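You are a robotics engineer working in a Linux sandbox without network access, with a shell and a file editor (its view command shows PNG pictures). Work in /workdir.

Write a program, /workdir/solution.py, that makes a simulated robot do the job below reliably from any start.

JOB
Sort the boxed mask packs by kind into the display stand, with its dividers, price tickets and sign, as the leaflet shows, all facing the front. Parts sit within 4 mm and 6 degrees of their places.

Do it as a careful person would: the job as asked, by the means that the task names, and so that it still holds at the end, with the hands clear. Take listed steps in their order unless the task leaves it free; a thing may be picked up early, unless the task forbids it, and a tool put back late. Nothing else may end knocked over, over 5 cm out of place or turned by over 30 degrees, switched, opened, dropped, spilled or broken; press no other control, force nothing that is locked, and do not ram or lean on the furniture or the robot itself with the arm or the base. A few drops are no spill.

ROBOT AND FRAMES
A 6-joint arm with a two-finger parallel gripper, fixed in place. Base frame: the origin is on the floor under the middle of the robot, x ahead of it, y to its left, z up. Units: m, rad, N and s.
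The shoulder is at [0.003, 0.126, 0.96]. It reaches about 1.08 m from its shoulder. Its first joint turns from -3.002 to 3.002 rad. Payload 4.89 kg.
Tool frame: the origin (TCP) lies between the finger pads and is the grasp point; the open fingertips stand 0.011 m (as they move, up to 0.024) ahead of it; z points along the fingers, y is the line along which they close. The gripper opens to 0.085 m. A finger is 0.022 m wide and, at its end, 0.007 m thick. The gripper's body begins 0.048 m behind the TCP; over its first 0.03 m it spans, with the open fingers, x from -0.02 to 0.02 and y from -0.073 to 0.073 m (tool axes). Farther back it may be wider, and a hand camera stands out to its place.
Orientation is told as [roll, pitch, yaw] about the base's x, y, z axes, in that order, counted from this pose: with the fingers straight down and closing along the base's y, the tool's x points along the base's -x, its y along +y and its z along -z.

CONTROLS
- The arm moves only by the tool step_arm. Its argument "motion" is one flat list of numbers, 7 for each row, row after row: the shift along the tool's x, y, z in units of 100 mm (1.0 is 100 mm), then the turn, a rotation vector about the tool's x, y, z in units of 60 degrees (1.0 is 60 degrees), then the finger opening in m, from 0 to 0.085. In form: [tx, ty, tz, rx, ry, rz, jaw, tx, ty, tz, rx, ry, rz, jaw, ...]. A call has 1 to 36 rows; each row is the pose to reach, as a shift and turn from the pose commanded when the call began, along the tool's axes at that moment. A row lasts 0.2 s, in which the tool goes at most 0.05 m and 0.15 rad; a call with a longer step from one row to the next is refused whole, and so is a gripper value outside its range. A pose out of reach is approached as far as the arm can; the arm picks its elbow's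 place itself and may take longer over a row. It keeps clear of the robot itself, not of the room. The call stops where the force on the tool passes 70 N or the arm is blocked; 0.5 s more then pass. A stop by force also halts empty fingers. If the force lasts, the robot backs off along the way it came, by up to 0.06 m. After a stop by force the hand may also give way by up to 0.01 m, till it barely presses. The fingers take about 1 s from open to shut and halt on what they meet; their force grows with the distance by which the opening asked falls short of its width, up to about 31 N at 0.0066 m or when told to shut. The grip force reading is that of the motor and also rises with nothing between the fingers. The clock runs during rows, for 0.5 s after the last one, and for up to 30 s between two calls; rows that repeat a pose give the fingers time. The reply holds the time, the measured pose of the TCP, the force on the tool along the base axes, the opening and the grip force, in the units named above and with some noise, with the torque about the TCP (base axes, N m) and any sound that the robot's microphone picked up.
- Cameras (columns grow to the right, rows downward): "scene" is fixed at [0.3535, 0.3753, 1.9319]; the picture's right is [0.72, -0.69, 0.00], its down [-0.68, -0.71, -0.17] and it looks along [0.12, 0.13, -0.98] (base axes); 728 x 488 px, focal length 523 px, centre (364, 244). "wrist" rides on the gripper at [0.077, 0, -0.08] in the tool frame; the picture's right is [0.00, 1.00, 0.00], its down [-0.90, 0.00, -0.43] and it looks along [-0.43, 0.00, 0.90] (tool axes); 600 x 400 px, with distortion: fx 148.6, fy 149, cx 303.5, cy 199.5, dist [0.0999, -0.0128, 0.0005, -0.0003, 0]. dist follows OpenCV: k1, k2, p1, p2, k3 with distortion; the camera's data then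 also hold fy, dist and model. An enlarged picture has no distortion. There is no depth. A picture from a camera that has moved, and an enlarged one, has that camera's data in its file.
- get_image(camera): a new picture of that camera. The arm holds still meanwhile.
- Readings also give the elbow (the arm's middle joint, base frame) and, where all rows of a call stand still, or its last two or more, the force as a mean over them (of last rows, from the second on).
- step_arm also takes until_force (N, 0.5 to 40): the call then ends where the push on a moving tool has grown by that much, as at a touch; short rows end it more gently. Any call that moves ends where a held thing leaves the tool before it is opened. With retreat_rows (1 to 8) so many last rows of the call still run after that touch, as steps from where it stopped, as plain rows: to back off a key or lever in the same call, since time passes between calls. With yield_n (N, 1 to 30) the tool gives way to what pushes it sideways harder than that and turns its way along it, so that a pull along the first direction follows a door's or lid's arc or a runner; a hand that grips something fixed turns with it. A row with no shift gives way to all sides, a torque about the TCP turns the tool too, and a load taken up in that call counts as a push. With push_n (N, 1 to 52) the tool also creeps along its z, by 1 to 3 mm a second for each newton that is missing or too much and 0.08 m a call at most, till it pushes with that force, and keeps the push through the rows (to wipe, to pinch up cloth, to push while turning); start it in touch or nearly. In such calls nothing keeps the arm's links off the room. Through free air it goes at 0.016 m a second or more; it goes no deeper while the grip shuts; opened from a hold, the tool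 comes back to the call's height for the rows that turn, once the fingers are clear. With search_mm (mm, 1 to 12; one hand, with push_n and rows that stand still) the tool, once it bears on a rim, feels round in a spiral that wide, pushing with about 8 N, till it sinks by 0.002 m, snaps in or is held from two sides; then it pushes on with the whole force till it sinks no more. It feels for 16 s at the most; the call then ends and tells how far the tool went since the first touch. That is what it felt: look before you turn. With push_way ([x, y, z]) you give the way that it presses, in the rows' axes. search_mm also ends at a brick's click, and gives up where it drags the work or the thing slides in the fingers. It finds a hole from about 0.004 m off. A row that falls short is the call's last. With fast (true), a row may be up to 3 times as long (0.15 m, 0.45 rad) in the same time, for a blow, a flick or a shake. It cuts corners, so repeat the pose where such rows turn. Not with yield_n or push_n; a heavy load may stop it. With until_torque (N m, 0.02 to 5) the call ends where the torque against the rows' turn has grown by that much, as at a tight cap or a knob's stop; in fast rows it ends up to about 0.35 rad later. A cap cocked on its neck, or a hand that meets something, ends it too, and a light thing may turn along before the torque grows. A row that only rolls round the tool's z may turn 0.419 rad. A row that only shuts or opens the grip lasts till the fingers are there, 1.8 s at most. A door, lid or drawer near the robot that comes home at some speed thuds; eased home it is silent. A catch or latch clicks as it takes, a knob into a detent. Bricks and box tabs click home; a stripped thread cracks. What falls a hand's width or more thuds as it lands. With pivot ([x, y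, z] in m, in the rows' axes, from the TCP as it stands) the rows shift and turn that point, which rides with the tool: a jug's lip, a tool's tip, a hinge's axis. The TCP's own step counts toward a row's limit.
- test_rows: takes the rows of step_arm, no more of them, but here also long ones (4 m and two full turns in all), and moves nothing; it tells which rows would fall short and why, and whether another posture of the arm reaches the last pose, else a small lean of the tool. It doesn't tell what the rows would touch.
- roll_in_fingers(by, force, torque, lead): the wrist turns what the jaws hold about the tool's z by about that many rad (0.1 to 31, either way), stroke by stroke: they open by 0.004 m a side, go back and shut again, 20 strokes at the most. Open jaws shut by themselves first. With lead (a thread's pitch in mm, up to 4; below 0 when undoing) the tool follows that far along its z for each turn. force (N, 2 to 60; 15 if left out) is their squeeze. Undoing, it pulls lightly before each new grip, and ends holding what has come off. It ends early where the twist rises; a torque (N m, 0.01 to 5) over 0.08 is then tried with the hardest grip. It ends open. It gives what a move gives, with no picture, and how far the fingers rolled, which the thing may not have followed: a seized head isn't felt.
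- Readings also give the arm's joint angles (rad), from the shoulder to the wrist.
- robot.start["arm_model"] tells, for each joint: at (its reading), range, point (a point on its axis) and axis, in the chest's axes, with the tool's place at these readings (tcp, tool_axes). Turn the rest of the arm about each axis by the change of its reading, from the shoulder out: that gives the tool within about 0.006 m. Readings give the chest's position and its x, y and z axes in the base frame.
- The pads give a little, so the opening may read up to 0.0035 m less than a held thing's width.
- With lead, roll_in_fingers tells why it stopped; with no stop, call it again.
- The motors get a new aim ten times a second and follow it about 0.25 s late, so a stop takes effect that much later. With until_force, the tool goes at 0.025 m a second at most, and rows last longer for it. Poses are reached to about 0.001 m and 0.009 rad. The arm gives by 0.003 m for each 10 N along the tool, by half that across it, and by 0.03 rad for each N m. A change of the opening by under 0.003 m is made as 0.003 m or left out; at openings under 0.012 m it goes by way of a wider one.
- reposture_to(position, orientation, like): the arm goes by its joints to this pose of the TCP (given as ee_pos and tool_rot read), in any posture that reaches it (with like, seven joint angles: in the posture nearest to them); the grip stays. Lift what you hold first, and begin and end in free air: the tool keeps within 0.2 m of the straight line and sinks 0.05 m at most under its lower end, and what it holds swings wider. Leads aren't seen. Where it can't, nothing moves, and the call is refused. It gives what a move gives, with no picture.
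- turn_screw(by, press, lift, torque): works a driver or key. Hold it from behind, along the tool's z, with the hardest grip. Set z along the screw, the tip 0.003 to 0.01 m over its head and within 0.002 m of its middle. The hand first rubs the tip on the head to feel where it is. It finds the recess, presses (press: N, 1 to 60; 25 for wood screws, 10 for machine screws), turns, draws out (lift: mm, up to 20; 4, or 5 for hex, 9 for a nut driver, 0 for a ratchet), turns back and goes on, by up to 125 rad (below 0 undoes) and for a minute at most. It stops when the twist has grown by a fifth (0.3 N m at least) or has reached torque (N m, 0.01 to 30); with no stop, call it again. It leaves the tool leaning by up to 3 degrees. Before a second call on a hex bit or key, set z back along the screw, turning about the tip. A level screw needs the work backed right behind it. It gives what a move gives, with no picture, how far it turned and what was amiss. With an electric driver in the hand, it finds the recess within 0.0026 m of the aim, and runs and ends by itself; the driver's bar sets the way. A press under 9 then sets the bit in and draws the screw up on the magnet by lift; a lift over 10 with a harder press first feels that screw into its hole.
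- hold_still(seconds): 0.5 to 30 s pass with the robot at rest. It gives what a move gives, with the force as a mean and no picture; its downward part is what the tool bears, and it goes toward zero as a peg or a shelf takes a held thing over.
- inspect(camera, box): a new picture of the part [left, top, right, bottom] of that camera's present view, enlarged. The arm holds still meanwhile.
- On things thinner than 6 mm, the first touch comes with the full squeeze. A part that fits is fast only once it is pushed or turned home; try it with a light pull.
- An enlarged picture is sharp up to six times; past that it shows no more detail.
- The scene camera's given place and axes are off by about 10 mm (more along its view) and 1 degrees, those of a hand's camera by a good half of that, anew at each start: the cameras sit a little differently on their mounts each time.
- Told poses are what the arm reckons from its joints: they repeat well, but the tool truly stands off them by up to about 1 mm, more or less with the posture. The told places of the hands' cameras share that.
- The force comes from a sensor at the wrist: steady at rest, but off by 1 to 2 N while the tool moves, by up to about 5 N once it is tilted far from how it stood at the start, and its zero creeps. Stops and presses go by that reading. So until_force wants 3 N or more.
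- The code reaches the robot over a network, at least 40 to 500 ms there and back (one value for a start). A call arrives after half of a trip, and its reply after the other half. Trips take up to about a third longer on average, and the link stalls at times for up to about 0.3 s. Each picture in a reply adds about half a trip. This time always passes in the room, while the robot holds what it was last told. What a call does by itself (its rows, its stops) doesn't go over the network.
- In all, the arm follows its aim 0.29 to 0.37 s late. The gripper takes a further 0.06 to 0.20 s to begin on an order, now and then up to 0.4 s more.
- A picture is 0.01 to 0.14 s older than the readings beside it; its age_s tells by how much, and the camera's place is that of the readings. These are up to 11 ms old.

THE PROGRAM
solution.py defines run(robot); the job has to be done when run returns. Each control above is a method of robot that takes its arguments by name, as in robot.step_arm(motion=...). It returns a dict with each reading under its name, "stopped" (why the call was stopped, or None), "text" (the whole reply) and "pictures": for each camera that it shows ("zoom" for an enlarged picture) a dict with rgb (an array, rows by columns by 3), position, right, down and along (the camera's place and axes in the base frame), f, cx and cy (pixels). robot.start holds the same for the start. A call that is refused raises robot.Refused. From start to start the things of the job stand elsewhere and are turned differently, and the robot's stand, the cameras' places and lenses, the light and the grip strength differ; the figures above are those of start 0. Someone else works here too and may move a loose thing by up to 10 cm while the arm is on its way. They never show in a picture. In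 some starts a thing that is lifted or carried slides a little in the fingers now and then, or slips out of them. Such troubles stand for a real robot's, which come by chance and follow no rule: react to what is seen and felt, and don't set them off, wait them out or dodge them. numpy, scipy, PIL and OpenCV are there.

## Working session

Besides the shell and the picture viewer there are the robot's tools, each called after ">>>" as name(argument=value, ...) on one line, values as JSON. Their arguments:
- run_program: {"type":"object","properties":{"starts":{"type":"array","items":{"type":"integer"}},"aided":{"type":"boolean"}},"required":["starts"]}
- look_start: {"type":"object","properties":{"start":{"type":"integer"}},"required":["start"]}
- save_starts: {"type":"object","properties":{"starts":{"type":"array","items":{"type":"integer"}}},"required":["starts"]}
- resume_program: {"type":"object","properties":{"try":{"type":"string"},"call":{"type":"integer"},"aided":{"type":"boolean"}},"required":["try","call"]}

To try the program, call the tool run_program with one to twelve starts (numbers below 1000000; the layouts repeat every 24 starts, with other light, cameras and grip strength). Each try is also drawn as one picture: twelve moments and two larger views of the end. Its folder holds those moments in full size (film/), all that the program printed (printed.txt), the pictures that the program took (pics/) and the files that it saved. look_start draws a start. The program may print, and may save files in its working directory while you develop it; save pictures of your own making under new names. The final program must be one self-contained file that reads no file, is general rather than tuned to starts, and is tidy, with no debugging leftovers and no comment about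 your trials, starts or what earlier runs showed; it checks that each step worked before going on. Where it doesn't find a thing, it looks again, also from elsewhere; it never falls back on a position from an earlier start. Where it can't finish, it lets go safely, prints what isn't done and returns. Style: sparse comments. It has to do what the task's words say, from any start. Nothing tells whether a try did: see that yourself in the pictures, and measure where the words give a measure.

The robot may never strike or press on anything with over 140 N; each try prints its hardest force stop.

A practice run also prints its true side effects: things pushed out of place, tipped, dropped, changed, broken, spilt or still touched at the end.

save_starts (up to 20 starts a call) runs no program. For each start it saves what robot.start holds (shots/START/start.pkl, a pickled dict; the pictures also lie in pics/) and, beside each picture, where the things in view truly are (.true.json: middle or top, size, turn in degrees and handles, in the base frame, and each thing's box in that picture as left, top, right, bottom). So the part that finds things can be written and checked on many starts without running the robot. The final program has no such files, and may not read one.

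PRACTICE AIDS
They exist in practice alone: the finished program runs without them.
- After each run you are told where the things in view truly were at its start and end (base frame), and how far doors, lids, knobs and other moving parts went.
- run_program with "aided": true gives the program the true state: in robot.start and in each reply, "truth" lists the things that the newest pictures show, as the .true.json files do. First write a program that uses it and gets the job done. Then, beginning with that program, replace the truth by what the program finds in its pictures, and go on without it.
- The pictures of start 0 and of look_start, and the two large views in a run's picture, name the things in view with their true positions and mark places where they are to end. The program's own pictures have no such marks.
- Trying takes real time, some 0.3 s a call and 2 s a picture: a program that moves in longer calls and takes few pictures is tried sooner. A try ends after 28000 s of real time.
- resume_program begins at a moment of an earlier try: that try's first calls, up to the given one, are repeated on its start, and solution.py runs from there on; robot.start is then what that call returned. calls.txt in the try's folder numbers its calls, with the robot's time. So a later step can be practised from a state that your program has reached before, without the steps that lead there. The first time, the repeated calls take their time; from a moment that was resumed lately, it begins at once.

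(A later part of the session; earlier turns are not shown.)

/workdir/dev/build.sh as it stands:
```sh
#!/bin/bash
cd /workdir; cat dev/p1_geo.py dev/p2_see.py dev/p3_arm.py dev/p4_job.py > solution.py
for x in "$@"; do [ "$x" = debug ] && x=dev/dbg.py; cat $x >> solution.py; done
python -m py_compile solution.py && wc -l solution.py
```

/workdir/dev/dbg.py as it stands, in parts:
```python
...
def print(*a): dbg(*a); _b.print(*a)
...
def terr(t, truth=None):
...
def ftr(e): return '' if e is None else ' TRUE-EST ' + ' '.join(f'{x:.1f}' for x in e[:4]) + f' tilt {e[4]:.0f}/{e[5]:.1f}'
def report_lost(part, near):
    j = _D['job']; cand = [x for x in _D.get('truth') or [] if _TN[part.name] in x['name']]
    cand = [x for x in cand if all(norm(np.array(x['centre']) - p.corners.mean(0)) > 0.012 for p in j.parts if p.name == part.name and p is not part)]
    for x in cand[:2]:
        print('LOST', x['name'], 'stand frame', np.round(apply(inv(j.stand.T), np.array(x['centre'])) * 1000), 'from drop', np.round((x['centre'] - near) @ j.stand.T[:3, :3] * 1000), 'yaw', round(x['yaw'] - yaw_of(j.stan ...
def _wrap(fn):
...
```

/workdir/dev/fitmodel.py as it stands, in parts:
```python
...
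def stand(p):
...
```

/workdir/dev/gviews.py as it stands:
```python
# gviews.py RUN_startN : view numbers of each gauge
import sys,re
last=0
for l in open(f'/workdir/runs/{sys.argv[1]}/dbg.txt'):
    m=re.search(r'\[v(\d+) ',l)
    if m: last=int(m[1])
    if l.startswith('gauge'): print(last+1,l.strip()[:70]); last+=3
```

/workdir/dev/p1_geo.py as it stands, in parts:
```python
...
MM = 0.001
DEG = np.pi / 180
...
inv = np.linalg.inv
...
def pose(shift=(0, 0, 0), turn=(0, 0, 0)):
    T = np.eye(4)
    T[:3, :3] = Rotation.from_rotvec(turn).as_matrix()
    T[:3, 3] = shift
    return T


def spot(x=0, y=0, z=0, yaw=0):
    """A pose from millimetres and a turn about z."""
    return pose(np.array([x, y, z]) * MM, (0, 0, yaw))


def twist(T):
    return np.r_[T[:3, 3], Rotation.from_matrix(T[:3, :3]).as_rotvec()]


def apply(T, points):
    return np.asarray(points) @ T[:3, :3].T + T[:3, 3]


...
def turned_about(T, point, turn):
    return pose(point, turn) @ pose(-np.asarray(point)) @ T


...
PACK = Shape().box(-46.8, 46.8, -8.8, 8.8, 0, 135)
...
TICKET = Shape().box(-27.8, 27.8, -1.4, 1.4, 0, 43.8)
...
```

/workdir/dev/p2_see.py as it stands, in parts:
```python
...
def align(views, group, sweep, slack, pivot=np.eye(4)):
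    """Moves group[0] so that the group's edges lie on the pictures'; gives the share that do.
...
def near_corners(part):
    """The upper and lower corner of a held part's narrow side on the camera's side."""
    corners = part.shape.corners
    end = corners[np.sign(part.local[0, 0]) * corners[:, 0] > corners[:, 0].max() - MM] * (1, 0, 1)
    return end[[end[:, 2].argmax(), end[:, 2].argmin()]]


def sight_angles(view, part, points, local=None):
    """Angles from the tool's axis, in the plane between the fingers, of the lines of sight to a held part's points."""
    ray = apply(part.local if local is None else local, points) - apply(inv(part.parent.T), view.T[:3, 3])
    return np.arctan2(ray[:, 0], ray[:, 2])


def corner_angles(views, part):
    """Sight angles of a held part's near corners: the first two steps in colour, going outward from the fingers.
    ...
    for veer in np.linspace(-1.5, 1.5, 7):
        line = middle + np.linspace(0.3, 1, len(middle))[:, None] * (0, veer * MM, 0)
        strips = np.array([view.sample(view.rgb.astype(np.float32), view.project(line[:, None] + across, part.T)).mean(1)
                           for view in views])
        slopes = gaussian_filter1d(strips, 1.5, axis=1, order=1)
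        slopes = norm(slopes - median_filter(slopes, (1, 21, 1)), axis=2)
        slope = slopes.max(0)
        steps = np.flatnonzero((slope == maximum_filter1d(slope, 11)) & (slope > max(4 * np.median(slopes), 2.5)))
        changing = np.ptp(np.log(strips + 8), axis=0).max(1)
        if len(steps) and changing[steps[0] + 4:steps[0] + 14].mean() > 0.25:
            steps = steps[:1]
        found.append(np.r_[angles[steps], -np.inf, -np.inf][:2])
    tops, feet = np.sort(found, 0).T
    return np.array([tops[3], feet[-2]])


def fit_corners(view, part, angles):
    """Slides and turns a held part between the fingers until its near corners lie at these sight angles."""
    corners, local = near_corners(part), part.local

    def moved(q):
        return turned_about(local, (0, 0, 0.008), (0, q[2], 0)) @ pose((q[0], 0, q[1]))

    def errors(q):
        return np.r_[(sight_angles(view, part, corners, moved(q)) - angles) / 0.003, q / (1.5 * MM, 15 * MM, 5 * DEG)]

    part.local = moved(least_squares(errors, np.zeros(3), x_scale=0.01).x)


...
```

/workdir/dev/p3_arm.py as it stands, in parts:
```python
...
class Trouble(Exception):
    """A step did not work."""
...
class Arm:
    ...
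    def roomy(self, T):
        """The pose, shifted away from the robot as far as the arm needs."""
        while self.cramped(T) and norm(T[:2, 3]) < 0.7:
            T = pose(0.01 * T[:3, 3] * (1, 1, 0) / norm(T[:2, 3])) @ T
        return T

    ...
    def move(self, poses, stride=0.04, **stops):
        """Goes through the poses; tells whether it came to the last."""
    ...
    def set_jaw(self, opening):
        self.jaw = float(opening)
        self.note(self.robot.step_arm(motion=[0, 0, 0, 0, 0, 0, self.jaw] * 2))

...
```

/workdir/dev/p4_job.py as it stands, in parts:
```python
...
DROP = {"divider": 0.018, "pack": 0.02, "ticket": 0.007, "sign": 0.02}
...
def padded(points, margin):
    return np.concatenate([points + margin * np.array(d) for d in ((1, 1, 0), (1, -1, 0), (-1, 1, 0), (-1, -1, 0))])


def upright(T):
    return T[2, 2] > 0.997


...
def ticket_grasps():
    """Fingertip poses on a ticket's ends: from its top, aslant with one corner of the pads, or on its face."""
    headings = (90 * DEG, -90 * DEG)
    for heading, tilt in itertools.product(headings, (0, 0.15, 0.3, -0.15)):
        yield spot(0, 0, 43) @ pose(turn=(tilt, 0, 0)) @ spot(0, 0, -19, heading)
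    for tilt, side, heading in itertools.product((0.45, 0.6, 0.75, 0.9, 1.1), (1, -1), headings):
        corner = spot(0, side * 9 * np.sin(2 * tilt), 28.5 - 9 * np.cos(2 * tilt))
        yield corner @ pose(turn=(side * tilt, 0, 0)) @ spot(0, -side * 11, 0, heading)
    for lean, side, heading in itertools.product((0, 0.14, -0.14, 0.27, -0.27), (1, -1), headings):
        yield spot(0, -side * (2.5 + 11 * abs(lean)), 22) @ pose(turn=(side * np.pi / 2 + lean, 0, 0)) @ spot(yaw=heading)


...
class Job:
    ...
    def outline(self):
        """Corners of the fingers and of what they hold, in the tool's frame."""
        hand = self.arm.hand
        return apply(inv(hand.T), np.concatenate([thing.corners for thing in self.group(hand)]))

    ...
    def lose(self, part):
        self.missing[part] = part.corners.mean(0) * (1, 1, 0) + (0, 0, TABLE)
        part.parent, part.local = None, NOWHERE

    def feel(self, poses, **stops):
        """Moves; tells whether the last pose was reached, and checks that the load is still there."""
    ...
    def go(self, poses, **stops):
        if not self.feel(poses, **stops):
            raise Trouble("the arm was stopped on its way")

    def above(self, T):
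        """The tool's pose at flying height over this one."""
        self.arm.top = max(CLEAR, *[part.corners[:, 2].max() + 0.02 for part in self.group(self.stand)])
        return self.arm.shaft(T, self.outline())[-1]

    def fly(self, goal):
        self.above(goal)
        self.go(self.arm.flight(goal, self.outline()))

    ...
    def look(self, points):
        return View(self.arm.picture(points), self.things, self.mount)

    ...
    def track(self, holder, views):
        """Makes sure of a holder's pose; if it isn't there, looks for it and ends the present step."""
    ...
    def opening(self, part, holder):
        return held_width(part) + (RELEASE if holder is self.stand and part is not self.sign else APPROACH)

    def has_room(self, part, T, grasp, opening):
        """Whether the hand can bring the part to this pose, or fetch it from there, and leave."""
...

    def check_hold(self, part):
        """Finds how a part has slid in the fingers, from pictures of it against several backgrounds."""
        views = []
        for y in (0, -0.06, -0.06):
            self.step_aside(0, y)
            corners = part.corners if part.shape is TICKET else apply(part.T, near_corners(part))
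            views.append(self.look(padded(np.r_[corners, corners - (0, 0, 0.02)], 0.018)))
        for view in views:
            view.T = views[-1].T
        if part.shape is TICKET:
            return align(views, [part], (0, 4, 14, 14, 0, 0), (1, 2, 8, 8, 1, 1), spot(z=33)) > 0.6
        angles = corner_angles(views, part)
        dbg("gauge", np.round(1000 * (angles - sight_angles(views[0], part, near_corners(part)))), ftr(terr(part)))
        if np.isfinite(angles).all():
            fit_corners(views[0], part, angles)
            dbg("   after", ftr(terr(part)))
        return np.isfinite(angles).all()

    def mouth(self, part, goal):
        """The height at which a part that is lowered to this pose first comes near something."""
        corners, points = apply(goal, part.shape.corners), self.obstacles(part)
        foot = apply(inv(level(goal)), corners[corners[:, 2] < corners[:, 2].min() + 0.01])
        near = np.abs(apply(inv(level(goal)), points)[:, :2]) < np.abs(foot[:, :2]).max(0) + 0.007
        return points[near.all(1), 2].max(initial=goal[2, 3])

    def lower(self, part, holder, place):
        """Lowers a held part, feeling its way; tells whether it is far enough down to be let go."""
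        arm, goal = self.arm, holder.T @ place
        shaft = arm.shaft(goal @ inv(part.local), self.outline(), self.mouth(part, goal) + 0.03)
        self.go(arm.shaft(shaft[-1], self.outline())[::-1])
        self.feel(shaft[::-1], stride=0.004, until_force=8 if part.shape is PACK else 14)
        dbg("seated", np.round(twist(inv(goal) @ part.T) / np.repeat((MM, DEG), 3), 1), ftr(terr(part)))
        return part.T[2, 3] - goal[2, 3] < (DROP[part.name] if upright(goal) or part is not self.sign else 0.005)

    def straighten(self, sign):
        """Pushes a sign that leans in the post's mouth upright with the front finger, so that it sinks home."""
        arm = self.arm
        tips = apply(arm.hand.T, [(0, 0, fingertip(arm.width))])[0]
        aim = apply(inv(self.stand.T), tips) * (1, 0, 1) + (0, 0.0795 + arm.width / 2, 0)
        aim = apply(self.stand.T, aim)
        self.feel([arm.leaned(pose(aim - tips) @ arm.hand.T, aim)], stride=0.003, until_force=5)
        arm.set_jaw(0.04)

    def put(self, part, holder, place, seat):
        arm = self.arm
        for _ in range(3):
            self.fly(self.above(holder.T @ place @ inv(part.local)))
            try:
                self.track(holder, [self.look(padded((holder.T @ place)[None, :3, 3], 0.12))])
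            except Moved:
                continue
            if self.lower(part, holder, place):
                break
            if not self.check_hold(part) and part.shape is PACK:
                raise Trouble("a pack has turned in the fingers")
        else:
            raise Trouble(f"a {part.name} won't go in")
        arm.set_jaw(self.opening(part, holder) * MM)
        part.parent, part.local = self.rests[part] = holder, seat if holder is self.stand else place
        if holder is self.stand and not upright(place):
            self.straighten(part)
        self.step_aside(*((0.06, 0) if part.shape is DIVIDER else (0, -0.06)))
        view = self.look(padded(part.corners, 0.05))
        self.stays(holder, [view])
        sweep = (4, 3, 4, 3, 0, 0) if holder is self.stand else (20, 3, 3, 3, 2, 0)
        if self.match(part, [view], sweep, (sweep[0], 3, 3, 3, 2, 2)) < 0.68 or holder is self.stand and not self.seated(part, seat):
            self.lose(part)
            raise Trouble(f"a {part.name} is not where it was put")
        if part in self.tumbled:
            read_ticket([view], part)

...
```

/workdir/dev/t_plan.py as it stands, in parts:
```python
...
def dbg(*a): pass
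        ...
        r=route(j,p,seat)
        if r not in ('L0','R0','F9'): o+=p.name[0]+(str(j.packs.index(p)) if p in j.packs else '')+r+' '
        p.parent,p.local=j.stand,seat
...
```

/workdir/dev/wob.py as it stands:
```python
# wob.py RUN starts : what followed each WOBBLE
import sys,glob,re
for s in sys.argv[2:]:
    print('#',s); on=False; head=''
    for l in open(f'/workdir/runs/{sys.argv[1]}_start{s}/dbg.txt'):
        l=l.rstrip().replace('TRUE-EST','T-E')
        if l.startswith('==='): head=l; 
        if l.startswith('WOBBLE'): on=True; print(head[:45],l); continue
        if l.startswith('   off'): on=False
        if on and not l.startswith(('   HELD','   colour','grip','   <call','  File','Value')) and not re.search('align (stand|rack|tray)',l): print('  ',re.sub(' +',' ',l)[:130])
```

```bash
cd /workdir
python - <<'E'
p='/workdir/dev/p4_job.py'; s=open(p).read()
def sub(a,b,new):
    global s
    i=s.index(a); j=s.index(b,i) if b else len(s)
    s=s[:i]+new+s[j:]
def rep(a,b):
    global s
    assert s.count(a)==1,a
    s=s.replace(a,b)
sub('    def check_hold(self','    def mouth(self','''    def check_hold(self, part, goal):
        """Finds how a part has slid in the fingers, from pictures of it against several backgrounds."""
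        corners = part.shape.corners if part.shape is TICKET else near_corners(part)
        views = []
        for x, y in ((0.03, -0.12), (-0.02, -0.06), (0, 0)):
            T = pose(self.stand.T[:3, :3] @ (x, y, 0)) @ self.above(goal @ inv(part.local))
            self.fly(self.above(self.arm.roomy(T)))
            views.append(self.look(padded(apply(part.T, np.r_[corners, corners - (0, 0, 0.02)]), 0.018)))
        for view in views:
            view.T = views[-1].T
        before = part.local
        if part.shape is TICKET:
            if align(views, [part], (0, 4, 14, 14, 0, 0), (1, 2, 8, 8, 1, 1), spot(z=33)) < 0.6:
                part.local = before
        else:
            angles = corner_angles(views, part)
            dbg("gauge", np.round(1000 * (angles - sight_angles(views[0], part, corners))), ftr(terr(part)))
            fit_corners(views[0], part, angles)
        slide = twist(inv(before) @ part.local) / np.repeat((MM, DEG), 3)
        dbg("   slide", np.round(slide, 1), ftr(terr(part)))
        if (np.abs(slide) < (2.5, 1.5, 3, 3, 1.5, 3)).all():
            part.local = before

''')
sub('    def lower(self','    def straighten(self','''    def lower(self, part, goal):
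        """Lowers a held part, feeling its way; tells whether it is far enough down to be let go."""
        arm, mouth = self.arm, self.mouth(part, goal)
        shaft = arm.shaft(goal @ inv(part.local), self.outline(), mouth + 0.025)[::-1]
        self.go(arm.shaft(shaft[0], self.outline())[::-1])
        # A corner that catches at the mouth turns the part in the fingers under a very light push.
        inside = arm.shaft(shaft[-1], self.outline(), mouth - 0.012)[::-1]
        entered = self.feel([T for T in shaft if T[2, 3] > inside[0][2, 3]] + inside[:1], stride=0.003, until_force=4)
        dbg("   mouth", entered, round(1000 * (part.corners[:, 2].min() - mouth)), arm.force)
        if len(inside) > 1 and part.corners[:, 2].min() < mouth - 0.006:
            self.feel(inside, stride=0.004, until_force=8 if part.shape is PACK else 12)
        dbg("seated", np.round(twist(inv(goal) @ part.T) / np.repeat((MM, DEG), 3), 1), ftr(terr(part)))
        return part.T[2, 3] - goal[2, 3] < (DROP[part.name] if upright(goal) or part is not self.sign else 0.005)

''')
sub('        for _ in range(3):\n            self.fly(self.above(holder.T','        else:\n            raise Trouble(f"a {part.name} won','''        for aside in (0, 0, 2, -2):
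            self.check_hold(part, holder.T @ place)
            try:
                self.track(holder, [self.look(padded((holder.T @ place)[None, :3, 3], 0.12))])
            except Moved:
                continue
            if self.lower(part, holder.T @ place @ spot(aside)):
                break
''')
rep('''    for heading, tilt in itertools.product(headings, (0, 0.15, 0.3, -0.15)):
        yield spot(0, 0, 43) @ pose(turn=(tilt, 0, 0)) @ spot(0, 0, -19, heading)
''','''    for depth, heading, tilt in itertools.product((26, 19), headings, (0, 0.15, 0.3, -0.15)):
        yield spot(0, 0, 43) @ pose(turn=(tilt, 0, 0)) @ spot(0, 0, -depth, heading)
''')
open(p,'w').write(s)
p='/workdir/dev/p2_see.py'; s=open(p).read()
rep('''        changing = np.ptp(np.log(strips + 8), axis=0).max(1)
''','''        changing = np.ptp(np.log(strips.mean(2) + 8), axis=0)
''')
rep('''    corners, local = near_corners(part), part.local
''','''    seen = np.isfinite(angles)
    corners, angles, local = near_corners(part)[seen], angles[seen], part.local
''')
rep('''q / (1.5 * MM, 15 * MM, 5 * DEG)]''','''q / (1.5 * MM, 8 * MM, 10 * DEG)]''')
open(p,'w').write(s)
E
cat > dev/x_drop.py <<'E'

_rng = np.random.default_rng(int(_time.time() * 1000) % 100000); _done = set(); _late = set(); _pk0, _lw0 = Job.pick, Job.lower
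_EARLY, _LATE, _DROPS = 0.3, 0.2, True
def _drop(self, part):
    a = self.arm; a.move([pose(_rng.normal(0, 0.002, 3)) @ a.hand.T @ pose(turn=_rng.normal(0, 0.03, 3))])
    a.set_jaw(0.075); self.lose(part); raise Trouble(f"DROPPED {part.paint}")
def _pick(self, part, grasp):
    t = _rng.choice((-1, 1)) * _rng.uniform(2, 7) * DEG; r = _rng.random(); first = part not in self.rests
    w = pose((0, 0, -0.005)) @ turned_about(np.eye(4), (0, 0, 0.008), (0, t, 0))
    if first and r < _EARLY and part.shape is not TICKET and self.has_room(part, part.T, grasp @ w, self.opening(part, part.parent)):
        dbg('WOBBLE early', round(t / DEG, 1)); _pk0(self, part, grasp @ w); part.local = w @ part.local
        return
    _pk0(self, part, grasp)
    if first and r > 1 - _LATE: _late.add(part)
    if first and _DROPS and part.shape is TICKET and part.paint != 'kids': _done.add(part); _drop(self, part)
def _lower(self, part, goal):
    if _DROPS and part.shape is TICKET and part not in _done:
        _done.add(part); _drop(self, part)
    if part in _late and part.shape is not TICKET:
        _late.remove(part); t = _rng.choice((-1, 1)) * _rng.uniform(3, 6) * DEG; dbg('WOBBLE late', round(t / DEG, 1))
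        part.local = pose((0, 0, -0.005)) @ turned_about(part.local, (0, 0, 0.008), (0, t, 0))
    return _lw0(self, part, goal)
Job.pick, Job.lower = _pick, _lower
E
sed -i "s/if r not in ('L0','R0','F9')/if r not in ('L0','R0')/" dev/t_plan.py; python dev/t_plan.py 0 6 17; dev/build.sh debug dev/x_drop.py
```

```text
0: p3L-1 p5L3 p1R3 p4R2 p8R1 tF9 tF9 tF9 tF9 sR3/8  3s
6: tF9 tF9 tF9 tF9  1s
17: p5R5 p1R1 p3L-1>t>R3 p4L3 p8R1 tF9 tF9 tF9 tF9 sR2  4s
1434 solution.py
```

>>> run_program(starts=[5,7,15,16,18,19], aided=true)

```text
start 5: the program ran to its end; ended at 946 s after 422 calls; force stops 0; side effects: md ticket pink on the floor; picture: runs/019_start5/film.png
truly, at the start (base frame, m): mask display stand middle [0.442, 0.671, 0.835], turned -46.0 degrees; lane divider middle [0.205, 0.608, 0.803], turned -135.0 degrees; lane divider middle [0.29, 0.523, 0.803], turned -135.0 degrees; lane divider middle [0.375, 0.438, 0.803], turned -135.0 degrees; black price ticket middle [0.295, 0.465, 0.769], turned -45.0 degrees; green price ticket middle [0.168, 0.592, 0.769], turned -45.0 degrees; white price ticket middle [0.359, 0.401, 0.769], turned -45.0 degrees; pink price ticket middle [0.231, 0.528, 0.769], turned -45.0 degrees; mask sign middle [0.317, 0.55, 0.791], turned -45.0 degrees; boxed kids mask pack middle [0.065, 0.765, 0.811], turned -53.0 degrees; boxed cloth mask pack middle [0.099, 0.791, 0.811], turned -53.0 degrees; boxed pale mask pack middle [0.134, 0.817, 0.811], turned -53.0 degrees; boxed cloth mask pack middle [0.168, 0.843, 0.811], turned 127.0 degrees; boxed kids mask pack middle [0.202, 0.869, 0.811], turned -53.0 degrees; boxed cloth mask pack middle [0.236, 0.895, 0.811], turned -53.0 degrees; boxed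 pink mask pack middle [0.514, 0.326, 0.811], turned -42.0 degrees
truly, at the end (base frame, m): mask display stand middle [0.442, 0.671, 0.835], turned -46.0 degrees; lane divider middle [0.374, 0.747, 0.804], turned -46.0 degrees; lane divider middle [0.444, 0.673, 0.804], turned -47.0 degrees; lane divider middle [0.515, 0.599, 0.804], turned -47.0 degrees; black price ticket middle [0.278, 0.725, 0.772], turned -45.0 degrees; green price ticket middle [0.348, 0.653, 0.772], turned -45.0 degrees; white price ticket middle [0.367, 0.381, 0.782], turned -12.0 degrees; pink price ticket middle [0.473, 0.143, 0.001], turned 62.0 degrees; mask sign middle [0.501, 0.727, 0.947], turned -47.0 degrees; boxed kids mask pack middle [0.409, 0.711, 0.837], turned -46.0 degrees; boxed cloth mask pack middle [0.366, 0.81, 0.859], turned -47.0 degrees; boxed pale mask pack middle [0.479, 0.635, 0.837], turned -46.0 degrees; boxed cloth mask pack middle [0.31, 0.758, 0.815], turned -47.0 degrees; boxed kids mask pack middle [0.381, 0.684, 0.815], turned -46.0 degrees; boxed cloth mask pack middle [0.337, 0.785, 0.837], turned -46.0 degrees; boxed pink mask pack middle [0.578, 0.589, 0.859], turned -46.0 degrees
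a ticket is not where it was
LOST black price ticket stand frame [  48. -249.   29.] from drop [ 1.  1. 29.] yaw 1 tilt 0
DROPPED cloth
LOST black price ticket stand frame [-152.  -81.   32.] from drop [ 2. -2. 32.] yaw 2 tilt 0
DROPPED kids
LOST green price ticket stand frame [-51. -80.  32.] from drop [-3.  2. 32.] yaw 2 tilt 0
DROPPED pale
LOST white price ticket stand frame [ 160. -253.   42.] from drop [21. -8. 42.] yaw 35 tilt 69
a ticket is not to be seen
LOST white price ticket stand frame [ 160. -253.   42.] from drop [21. -8. 42.] yaw 35 tilt 69
a ticket is not to be seen
LOST white price ticket stand frame [ 160. -253.   42.] from drop [21. -8. 42.] yaw 35 tilt 69
a ticket is not to be seen
GAVE UP: ticket pale
DROPPED pink
LOST white price ticket stand frame [ 160. -253.   42.] from drop [201.  -2.  42.] yaw 35 tilt 69
LOST pink price ticket stand frame [ 405. -339. -740.] from drop [ 447.  -88. -739.] yaw 109 tilt 90
a ticket is not to be seen
LOST white price ticket stand frame [ 160. -253.   42.] from drop [201.  -2.  42.] yaw 35 tilt 69
LOST pink price ticket stand frame [ 405. -339. -740.] from drop [ 447.  -88. -739.] yaw 109 tilt 90
a ticket is not to be seen
LOST white price ticket stand frame [ 160. -253.   42.] from drop [201.  -2.  42.] yaw 35 tilt 69
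LOST pink price ticket stand frame [ 405. -339. -740.] from drop [ 447.  -88. -739.] yaw 109 tilt 90
there is no way to take hold of a ticket
GAVE UP: ticket pink
real 1135s cpu 145s calls 422 views 147 robot time 945.6

start 7: the simulator could not run this start; take another

start 15: the program ran to its end; ended at 1702 s after 699 calls; force stops 0; side effects: none; picture: runs/019_start15/film.png
truly, at the start (base frame, m): mask display stand middle [0.488, 0.725, 0.835], turned -48.0 degrees; lane divider middle [0.251, 0.654, 0.803], turned -134.0 degrees; lane divider middle [0.338, 0.571, 0.803], turned -134.0 degrees; lane divider middle [0.425, 0.488, 0.803], turned -134.0 degrees; black price ticket middle [0.344, 0.512, 0.769], turned -44.0 degrees; green price ticket middle [0.214, 0.637, 0.769], turned -44.0 degrees; white price ticket middle [0.409, 0.45, 0.769], turned -44.0 degrees; pink price ticket middle [0.279, 0.574, 0.769], turned -44.0 degrees; mask sign middle [0.364, 0.598, 0.791], turned -44.0 degrees; boxed kids mask pack middle [0.097, 0.777, 0.811], turned -35.0 degrees; boxed cloth mask pack middle [0.122, 0.812, 0.811], turned -35.0 degrees; boxed pale mask pack middle [0.147, 0.847, 0.811], turned -35.0 degrees; boxed cloth mask pack middle [0.172, 0.882, 0.811], turned 145.0 degrees; boxed kids mask pack middle [0.196, 0.917, 0.811], turned -35.0 degrees; boxed cloth mask pack middle [0.221, 0.952, 0.811], turned -35.0 degrees; boxed pink mask pack middle [0.574, 0.336, 0.811], turned -37.0 degrees
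truly, at the end (base frame, m): mask display stand middle [0.488, 0.725, 0.835], turned -48.0 degrees; lane divider middle [0.423, 0.804, 0.804], turned -49.0 degrees; lane divider middle [0.491, 0.728, 0.804], turned -47.0 degrees; lane divider middle [0.557, 0.652, 0.804], turned -49.0 degrees; black price ticket middle [0.326, 0.786, 0.772], turned -48.0 degrees; green price ticket middle [0.393, 0.709, 0.772], turned -49.0 degrees; white price ticket middle [0.439, 0.48, 0.766], turned 136.0 degrees; pink price ticket middle [0.528, 0.557, 0.772], turned -48.0 degrees; mask sign middle [0.366, 0.6, 0.792], turned -44.0 degrees; boxed kids mask pack middle [0.456, 0.766, 0.837], turned -48.0 degrees; boxed cloth mask pack middle [0.417, 0.867, 0.859], turned -48.0 degrees; boxed pale mask pack middle [0.523, 0.689, 0.837], turned -48.0 degrees; boxed cloth mask pack middle [0.358, 0.818, 0.815], turned -49.0 degrees; boxed kids mask pack middle [0.429, 0.74, 0.815], turned -48.0 degrees; boxed cloth mask pack middle [0.389, 0.843, 0.837], turned -48.0 degrees; boxed pink mask pack middle [0.62, 0.638, 0.859], turned -49.0 degrees
[ 110. -202.   26.] from drop [-42.  38.  26.] yaw 195 tilt 90
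the fingers met something on the way to a ticket
LOST white price ticket stand frame [ 116. -202.   26.] from drop [ 5. -0. 26.] yaw 192 tilt 90
the fingers met something on the way to a ticket
LOST white price ticket stand frame [ 121. -202.   26.] from drop [ 5. -0. 26.] yaw 189 tilt 90
the fingers met something on the way to a ticket
LOST white price ticket stand frame [ 124. -202.   26.] from drop [ 2.  0. 26.] yaw 187 tilt 90
the fingers met something on the way to a ticket
LOST white price ticket stand frame [ 128. -202.   26.] from drop [ 3. -0. 26.] yaw 185 tilt 90
the fingers met something on the way to a ticket
LOST white price ticket stand frame [ 131. -201.   26.] from drop [ 2.  1. 26.] yaw 185 tilt 90
the fingers met something on the way to a ticket
LOST white price ticket stand frame [ 135. -201.   26.] from drop [ 3.  1. 26.] yaw 185 tilt 90
the fingers met something on the way to a ticket
LOST white price ticket stand frame [ 142. -200.   26.] from drop [ 5.  1. 26.] yaw 185 tilt 90
the fingers met something on the way to a ticket
LOST white price ticket stand frame [ 146. -200.   26.] from drop [ 3.  0. 26.] yaw 184 tilt 90
the fingers met something on the way to a ticket
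LOST white price ticket stand frame [ 150. -199.   26.] from drop [ 3.  0. 26.] yaw 184 tilt 90
GAVE UP: ticket pale
DROPPED pink
LOST pink price ticket stand frame [ -27. -252.   29.] from drop [-3. -1. 29.] yaw 4 tilt 11
the fingers met something on the way to a sign
LOST mask sign stand frame [  14. -177.   51.] from drop [ 0. -0. 51.] yaw 5 tilt 0
the fingers met something on the way to a sign
LOST mask sign stand frame [  14. -177.   51.] from drop [-1. -1. 51.] yaw 5 tilt 0
the fingers met something on the way to a sign
LOST mask sign stand frame [  14. -177.   51.] from drop [-1. -1. 51.] yaw 5 tilt 0
the fingers met something on the way to a sign
LOST mask sign stand frame [  14. -177.   51.] from drop [-0. -0. 51.] yaw 5 tilt 0
the rack had to be looked for
the fingers met something on the way to a sign
LOST mask sign stand frame [  14. -175.   52.] from drop [-0.  3. 52.] yaw 5 tilt 4
a sign is not to be seen
LOST mask sign stand frame [  14. -175.   52.] from drop [-0.  3. 52.] yaw 5 tilt 4
a sign is not to be seen
LOST mask sign stand frame [  14. -175.   52.] from drop [-0.  3. 52.] yaw 5 tilt 4
a sign is not to be seen
GAVE UP: sign sign
real 2074s cpu 329s calls 699 views 258 robot time 1701.5

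start 16: the program ran to its end; ended at 1630 s after 778 calls; force stops 0; side effects: md ticket cloth on the floor; picture: runs/019_start16/film.png
truly, at the start (base frame, m): mask display stand middle [0.538, 0.635, 0.835], turned -32.0 degrees; lane divider middle [0.311, 0.573, 0.803], turned -135.0 degrees; lane divider middle [0.396, 0.488, 0.803], turned -135.0 degrees; lane divider middle [0.481, 0.403, 0.803], turned -135.0 degrees; black price ticket middle [0.401, 0.429, 0.769], turned -45.0 degrees; green price ticket middle [0.274, 0.556, 0.769], turned -45.0 degrees; white price ticket middle [0.465, 0.366, 0.769], turned -45.0 degrees; pink price ticket middle [0.337, 0.493, 0.769], turned -45.0 degrees; mask sign middle [0.423, 0.515, 0.791], turned -45.0 degrees; boxed kids mask pack middle [0.163, 0.727, 0.811], turned -46.0 degrees; boxed cloth mask pack middle [0.194, 0.758, 0.811], turned -46.0 degrees; boxed pale mask pack middle [0.224, 0.788, 0.811], turned -46.0 degrees; boxed cloth mask pack middle [0.255, 0.818, 0.811], turned 134.0 degrees; boxed kids mask pack middle [0.286, 0.848, 0.811], turned -46.0 degrees; boxed cloth mask pack middle [0.317, 0.878, 0.811], turned -46.0 degrees; boxed pink mask pack middle [0.665, 0.274, 0.811], turned -32.0 degrees
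truly, at the end (base frame, m): mask display stand middle [0.538, 0.635, 0.835], turned -32.0 degrees; lane divider middle [0.454, 0.693, 0.804], turned -32.0 degrees; lane divider middle [0.54, 0.638, 0.804], turned -33.0 degrees; lane divider middle [0.627, 0.584, 0.804], turned -33.0 degrees; green price ticket middle [0.453, 0.594, 0.772], turned -32.0 degrees; white price ticket middle [0.538, 0.54, 0.772], turned 147.0 degrees; pink price ticket middle [0.625, 0.485, 0.772], turned -32.0 degrees; mask sign middle [0.419, 0.789, 0.808], turned 155.0 degrees; boxed kids mask pack middle [0.516, 0.697, 0.859], turned -32.0 degrees; boxed cloth mask pack middle [0.43, 0.752, 0.859], turned -32.0 degrees; boxed pale mask pack middle [0.603, 0.642, 0.859], turned -32.0 degrees; boxed cloth mask pack middle [0.389, 0.687, 0.815], turned -32.0 degrees; boxed kids mask pack middle [0.475, 0.632, 0.815], turned -32.0 degrees; boxed cloth mask pack middle [0.41, 0.72, 0.837], turned -32.0 degrees; boxed pink mask pack middle [0.69, 0.587, 0.859], turned -32.0 degrees; boxed pale mask pack middle [0.562, 0.579, 0.815], turned -32.0 degrees
a pack is not where it was put
a pack is not to be seen
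a pack is not to be seen
a pack is not to be seen
GAVE UP: pack pink
DROPPED cloth
LOST black price ticket stand frame [ -84. -695. -738.] from drop [ -78. -451. -739.] yaw -96 tilt 90
a ticket is not to be seen
LOST black price ticket stand frame [ -84. -695. -738.] from drop [ -78. -451. -739.] yaw -96 tilt 90
a ticket is not to be seen
LOST black price ticket stand frame [ -84. -695. -738.] from drop [ -78. -451. -739.] yaw -96 tilt 90
there is no way to take hold of a ticket
GAVE UP: ticket cloth
DROPPED kids
LOST black price ticket stand frame [ -84. -697. -737.] from drop [ -34. -616. -737.] yaw -96 tilt 90
DROPPED pale
LOST black price ticket stand frame [ -84. -697. -737.] from drop [-166. -426. -738.] yaw -96 tilt 90
LOST white price ticket stand frame [ 108. -256.   25.] from drop [26. 14. 24.] yaw -96 tilt 89
the fingers met something on the way to a ticket
LOST black price ticket stand frame [ -84. -697. -737.] from drop [-192. -441. -738.] yaw -96 tilt 90
LOST white price ticket stand frame [ 108. -256.   25.] from drop [ 0. -0. 24.] yaw -96 tilt 89
a ticket is not where it was
LOST black price ticket stand frame [ -84. -697. -737.] from drop [  68. -492. -737.] yaw -96 tilt 90
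LOST white price ticket stand frame [-148. -201.   19.] from drop [ 4.  4. 18.] yaw -13 tilt 90
there is no way to take hold of a ticket
GAVE UP: ticket pale
DROPPED pink
LOST black price ticket stand frame [ -86. -693. -740.] from drop [ -19. -462. -740.] yaw -96 tilt 90
LOST pink price ticket stand frame [ -64. -230.   29.] from drop [ 3.  1. 29.] yaw -16 tilt 0
a ticket won't go in
a ticket won't go in
a sign is not where it was put
LOST mask sign stand frame [-182.   68.   67.] from drop [-180.  -12.   68.] yaw 187 tilt 168
a sign is not to be seen
LOST mask sign stand frame [-182.   69.   67.] from drop [-180.  -12.   68.] yaw 187 tilt 168
a sign is not to be seen
LOST mask sign stand frame [-181.   69.   67.] from drop [-180.  -12.   68.] yaw 187 tilt 168
a sign is not to be seen
GAVE UP: sign sign
real 2003s cpu 280s calls 778 views 285 robot time 1630.1

start 18: the program ran to its end; ended at 871 s after 395 calls; force stops 0; side effects: none; picture: runs/019_start18/film.png
truly, at the start (base frame, m): mask display stand middle [0.505, 0.664, 0.835], turned -46.0 degrees; lane divider middle [0.271, 0.607, 0.803], turned -130.0 degrees; lane divider middle [0.362, 0.53, 0.803], turned -130.0 degrees; lane divider middle [0.454, 0.452, 0.803], turned -130.0 degrees; black price ticket middle [0.372, 0.472, 0.769], turned -40.0 degrees; green price ticket middle [0.235, 0.588, 0.769], turned -40.0 degrees; white price ticket middle [0.441, 0.413, 0.769], turned -40.0 degrees; pink price ticket middle [0.304, 0.53, 0.769], turned -40.0 degrees; mask sign middle [0.387, 0.559, 0.791], turned -40.0 degrees; boxed kids mask pack middle [0.114, 0.77, 0.811], turned -43.0 degrees; boxed cloth mask pack middle [0.143, 0.802, 0.811], turned -43.0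 degrees; boxed pale mask pack middle [0.172, 0.834, 0.811], turned -43.0 degrees; boxed cloth mask pack middle [0.201, 0.865, 0.811], turned 137.0 degrees; boxed kids mask pack middle [0.23, 0.897, 0.811], turned -43.0 degrees; boxed cloth mask pack middle [0.26, 0.929, 0.811], turned -43.0 degrees; boxed pink mask pack middle [0.595, 0.327, 0.811], turned -47.0 degrees
truly, at the end (base frame, m): mask display stand middle [0.505, 0.664, 0.835], turned -46.0 degrees; lane divider middle [0.436, 0.739, 0.804], turned -46.0 degrees; lane divider middle [0.508, 0.666, 0.804], turned -45.0 degrees; lane divider middle [0.579, 0.593, 0.804], turned -46.0 degrees; black price ticket middle [0.378, 0.47, 0.769], turned -40.0 degrees; green price ticket middle [0.241, 0.587, 0.769], turned -40.0 degrees; white price ticket middle [0.446, 0.412, 0.769], turned -40.0 degrees; pink price ticket middle [0.309, 0.529, 0.769], turned -40.0 degrees; mask sign middle [0.563, 0.722, 0.947], turned -45.0 degrees; boxed kids mask pack middle [0.472, 0.703, 0.837], turned -46.0 degrees; boxed cloth mask pack middle [0.428, 0.802, 0.859], turned -45.0 degrees; boxed pale mask pack middle [0.543, 0.63, 0.837], turned -45.0 degrees; boxed cloth mask pack middle [0.371, 0.75, 0.815], turned -46.0 degrees; boxed kids mask pack middle [0.425, 0.619, 0.788], turned 31.0 degrees; boxed cloth mask pack middle [0.401, 0.776, 0.837], turned -45.0 degrees; boxed pink mask pack middle [0.641, 0.584, 0.859], turned -45.0 degrees
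a pack is not where it was put
LOST boxed kids mask pack stand frame [-29. -92.  73.] from drop [ 19. -56.  73.] yaw 63 tilt 80
there is no way to take hold of a pack
GAVE UP: pack kids
there is no way to take hold of a ticket
GAVE UP: ticket cloth
there is no way to take hold of a ticket
GAVE UP: ticket kids
there is no way to take hold of a ticket
GAVE UP: ticket pale
DROPPED pink
LOST pink price ticket stand frame [  32. -193.   25.] from drop [81. 43. 26.] yaw 198 tilt 90
there is no way to take hold of a ticket
GAVE UP: ticket pink
real 1002s cpu 67s calls 395 views 134 robot time 871.0

start 19: the program ran to its end; ended at 2454 s after 1357 calls; force stops 0; side effects: none; picture: runs/019_start19/film.png
truly, at the start (base frame, m): mask display stand middle [0.5, 0.654, 0.835], turned -53.0 degrees; lane divider middle [0.279, 0.6, 0.803], turned -134.0 degrees; lane divider middle [0.365, 0.517, 0.803], turned -134.0 degrees; lane divider middle [0.452, 0.433, 0.803], turned -134.0 degrees; black price ticket middle [0.371, 0.458, 0.769], turned -44.0 degrees; green price ticket middle [0.241, 0.583, 0.769], turned -44.0 degrees; white price ticket middle [0.436, 0.396, 0.769], turned -44.0 degrees; pink price ticket middle [0.306, 0.52, 0.769], turned -44.0 degrees; mask sign middle [0.391, 0.544, 0.791], turned -44.0 degrees; boxed kids mask pack middle [0.152, 0.75, 0.811], turned -42.0 degrees; boxed cloth mask pack middle [0.181, 0.782, 0.811], turned -42.0 degrees; boxed pale mask pack middle [0.21, 0.814, 0.811], turned -42.0 degrees; boxed cloth mask pack middle [0.239, 0.845, 0.811], turned 138.0 degrees; boxed kids mask pack middle [0.268, 0.877, 0.811], turned -42.0 degrees; boxed cloth mask pack middle [0.297, 0.909, 0.811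], turned -42.0 degrees; boxed pink mask pack middle [0.583, 0.304, 0.811], turned -51.0 degrees
truly, at the end (base frame, m): mask display stand middle [0.5, 0.654, 0.835], turned -53.0 degrees; lane divider middle [0.443, 0.738, 0.805], turned -53.0 degrees; lane divider middle [0.503, 0.656, 0.804], turned -53.0 degrees; lane divider middle [0.563, 0.574, 0.804], turned -54.0 degrees; black price ticket middle [0.359, 0.445, 0.769], turned -47.0 degrees; green price ticket middle [0.404, 0.647, 0.772], turned -53.0 degrees; pink price ticket middle [0.23, 0.7, 0.741], turned -67.0 degrees; mask sign middle [0.566, 0.703, 0.947], turned -53.0 degrees; boxed kids mask pack middle [0.473, 0.697, 0.837], turned -54.0 degrees; boxed cloth mask pack middle [0.442, 0.801, 0.859], turned -54.0 degrees; boxed pale mask pack middle [0.534, 0.615, 0.837], turned -53.0 degrees; boxed cloth mask pack middle [0.381, 0.757, 0.815], turned -54.0 degrees; boxed kids mask pack middle [0.441, 0.673, 0.815], turned -54.0 degrees; boxed cloth mask pack middle [0.406, 0.389, 0.814], turned -47.0 degrees; boxed pink mask pack middle [0.624, 0.555, 0.859], turned 126.0 degrees; boxed pale mask pack middle [0.503, 0.592, 0.815], turned -54.0 degrees
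he way to a ticket
LOST black price ticket stand frame [  85. -234.   29.] from drop [ 1. -2. 29.] yaw 8 tilt 11
a ticket is not where it was
LOST black price ticket stand frame [  85. -234.   29.] from drop [ 1. -0. 29.] yaw 8 tilt 11
a ticket is not where it was
LOST black price ticket stand frame [  85. -234.   29.] from drop [ 2. -3. 29.] yaw 8 tilt 11
a ticket is not where it was
LOST black price ticket stand frame [  85. -234.   29.] from drop [ 2. -3. 29.] yaw 8 tilt 11
the fingers met something on the way to a ticket
LOST black price ticket stand frame [  86. -239.   29.] from drop [ 2. -7. 29.] yaw 7 tilt 12
a ticket is not where it was
LOST black price ticket stand frame [  86. -239.   29.] from drop [ 1. -3. 29.] yaw 7 tilt 12
the fingers met something on the way to a ticket
LOST black price ticket stand frame [  86. -239.   29.] from drop [ 2. -3. 29.] yaw 7 tilt 11
a ticket is not where it was
LOST black price ticket stand frame [  86. -239.   29.] from drop [ 1. -3. 29.] yaw 7 tilt 11
GAVE UP: ticket cloth
DROPPED kids
LOST green price ticket stand frame [ -65. -113.    6.] from drop [-15. -35.   6.] yaw 2 tilt 101
a ticket is not where it was put
LOST green price ticket stand frame [-300. -134.   43.] from drop [ 1. -0. 43.] yaw 12 tilt 90
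the rack had to be looked for
a ticket is not where it was
LOST white price ticket stand frame [ 175. -227.   28.] from drop [ 4. -5. 29.] yaw 7 tilt 11
a ticket is not to be seen
LOST white price ticket stand frame [ 175. -227.   28.] from drop [ 4. -5. 29.] yaw 7 tilt 11
a ticket is not to be seen
LOST white price ticket stand frame [ 175. -227.   28.] from drop [ 4. -5. 29.] yaw 7 tilt 11
a ticket is not to be seen
GAVE UP: ticket pale
DROPPED pink
LOST white price ticket stand frame [ 175. -227.   28.] from drop [181.  15.  29.] yaw 7 tilt 11
LOST pink price ticket stand frame [-196. -190.    0.] from drop [-190.   53.    1.] yaw -13 tilt 90
a ticket is not to be seen
LOST white price ticket stand frame [ 175. -227.   28.] from drop [181.  15.  29.] yaw 7 tilt 11
LOST pink price ticket stand frame [-196. -190.    0.] from drop [-190.   53.    1.] yaw -13 tilt 90
a ticket is not to be seen
LOST white price ticket stand frame [ 175. -227.   28.] from drop [181.  15.  29.] yaw 7 tilt 11
LOST pink price ticket stand frame [-196. -190.    0.] from drop [-190.   53.    1.] yaw -13 tilt 90
there is no way to take hold of a ticket
GAVE UP: ticket pink
real 3465s cpu 372s calls 1357 views 669 robot time 2454.1
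```

```bash
cd /workdir && sed -i "s/        print('LOST'/        dbg('LOST'/" dev/dbg.py
cat > dev/gstat.py <<'E'
# gstat.py RUN starts : gauge residuals per carry
import sys,re
for s in sys.argv[2:]:
    o=''
    for l in open(f'/workdir/runs/{sys.argv[1]}_start{s}/dbg.txt'):
        w=l.split()
        if l.startswith('==='):
            if w[1]!='ticket': o+=f' |{w[2][:2]}'
            t=w[1]=='ticket'
        elif l.startswith('WOBBLE'): o+=f' W{w[1][0]}{w[2]}'
        elif l.startswith('gauge'): o+=' '+','.join(re.findall(r'-?inf|-?\d+',l.split(']')[0]))
        elif l.startswith('   mouth') and not t and w[1]=='False': o+=f' m{w[2]}'
        elif l.startswith('seated') and not t:
            z=float(re.findall(r'-?[\d.]+(?:e[+-]\d+)?',l)[2]); o+=f' s{z:.0f}' if z>3 else ''
    print(s,o)
E
python dev/gstat.py 019 5 15 16 18 19
```

```text
5  |di 5,-3 |di 1,-4 |di 2,-3 |cl -7,2 |cl We-6.9 -25,68 |cl -6,-1 |ki -1,-2 |ki 3,-1 |ki -1,10 |pa We-2.4 9,25 |pa 1,-4 |pa 2,1 |pi 2,-1 |pi We4.8 43,-42 |pi 0,-1 |si -10,-3
15  |di We-2.5 16,19 |di 2,-3 |di -1,-3 |cl -6,2 Wl3.4 m-3 s79 49,-38 |cl -2,-inf |cl We-6.1 |cl 3,6 |ki -1,-1 |ki -2,-0 |ki -2,10 |pa 3,0 Wl-5.4 m13 s95 283,-inf -5,-inf m15 s16 |pa -1,-1 |pa -3,-1 Wl4.8 m0 s69 64,-55 |pi -0,0 |pi We5.9 38,-52 s3 |pi 1,5 |si |si |si |si |si |si
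16  |di 7,-1 Wl5.7 m-1 s77 39,-27 |di We-5.0 16,36 s44 2,-3 |di 0,-4 |cl -8,0 Wl4.1 m-4 s78 45,-36 |cl 2,0 |cl -6,5 |ki 5,-0 Wl5.1 m-4 s78 68,-50 |ki We4.8 38,-inf |ki -5,2 |pa 1,1 |pa -3,-1 Wl3.9 m-4 s76 49,-39 |pa We6.7 49,-58 |pi -1,0 Wl-5.3 m18 s101 273,-inf m28 s110 0,401 s19 |pi -1,-0 Wl3.9 s50 55,-43 s14 |pi 0,-0 |si We-2.9 248,-inf s3
18  |di 4,-2 Wl5.5 m-1 s78 47,-29 |di We-4.2 13,31 |di We-6.0 17,48 |cl -8,-0 |cl -12,-1 |cl -12,-1 |ki -7,-1 Wl5.5 m-4 s78 582,-inf s13 |ki We-4.4 -3,44 |ki -6,-2 |pa We5.0 52,-45 |pa 5,-1 |pa -5,-3 |pi We-5.6 -10,64 |pi We6.8 65,-62 |pi -2,-3 |si We-4.7 -23,31
19  |di We-2.4 21,23 |di 1,-2 |di -2,-4 |cl -5,1 |cl -13,-532 s50 -97,-inf s53 -104,-inf s48 -inf,-inf -inf,-inf -inf,-inf -inf,-inf -inf,-inf -inf,-inf -inf,-inf -inf,-inf -99,-inf -7,-inf -1,-476 -194,-inf -0,-inf -0,-inf 0,-inf -0,-inf -0,-inf -0,-inf 0,-inf -0,-inf -0,-inf -0,-inf -0,-inf -0,-inf -0,-inf 0,-inf 0,-inf 0,-inf -0,-inf 0,-inf -0,-inf -0,-inf 0,-inf -0,-inf 0,-inf -0,-inf 0,-inf 0,-inf 0,-inf -0,-inf 0,-inf -0,-inf -0,-inf -0,-inf -0,-inf -0,-inf 0,-inf 0,-inf -0,-inf 0,-inf -0,-inf -0,-inf 0,-inf -0,-inf 0,-inf -0,-inf 0,-inf -0,-inf -0,-inf 0,-inf 0,-inf -0,-inf -0,-inf -0,-inf 0,-inf -0,-inf -0,-inf -0,-inf -0,-inf -0,-inf -0,-inf -0,-inf -0,-inf 0,-inf |cl -11,0 |ki We3.2 41,-20 |ki -7,0 |ki We6.7 41,-59 |pa 2,0 |pa 2,1 Wl6.0 m-3 s76 74,-61 |pa We-3.2 1,32 |pi We5.2 39,-46 |pi -1,0 |pi -0,2 Wl-3.9 m25 s95 280,-inf 10,-inf m13 s13 |pi -3,-3 |si -8,-1 s4
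```

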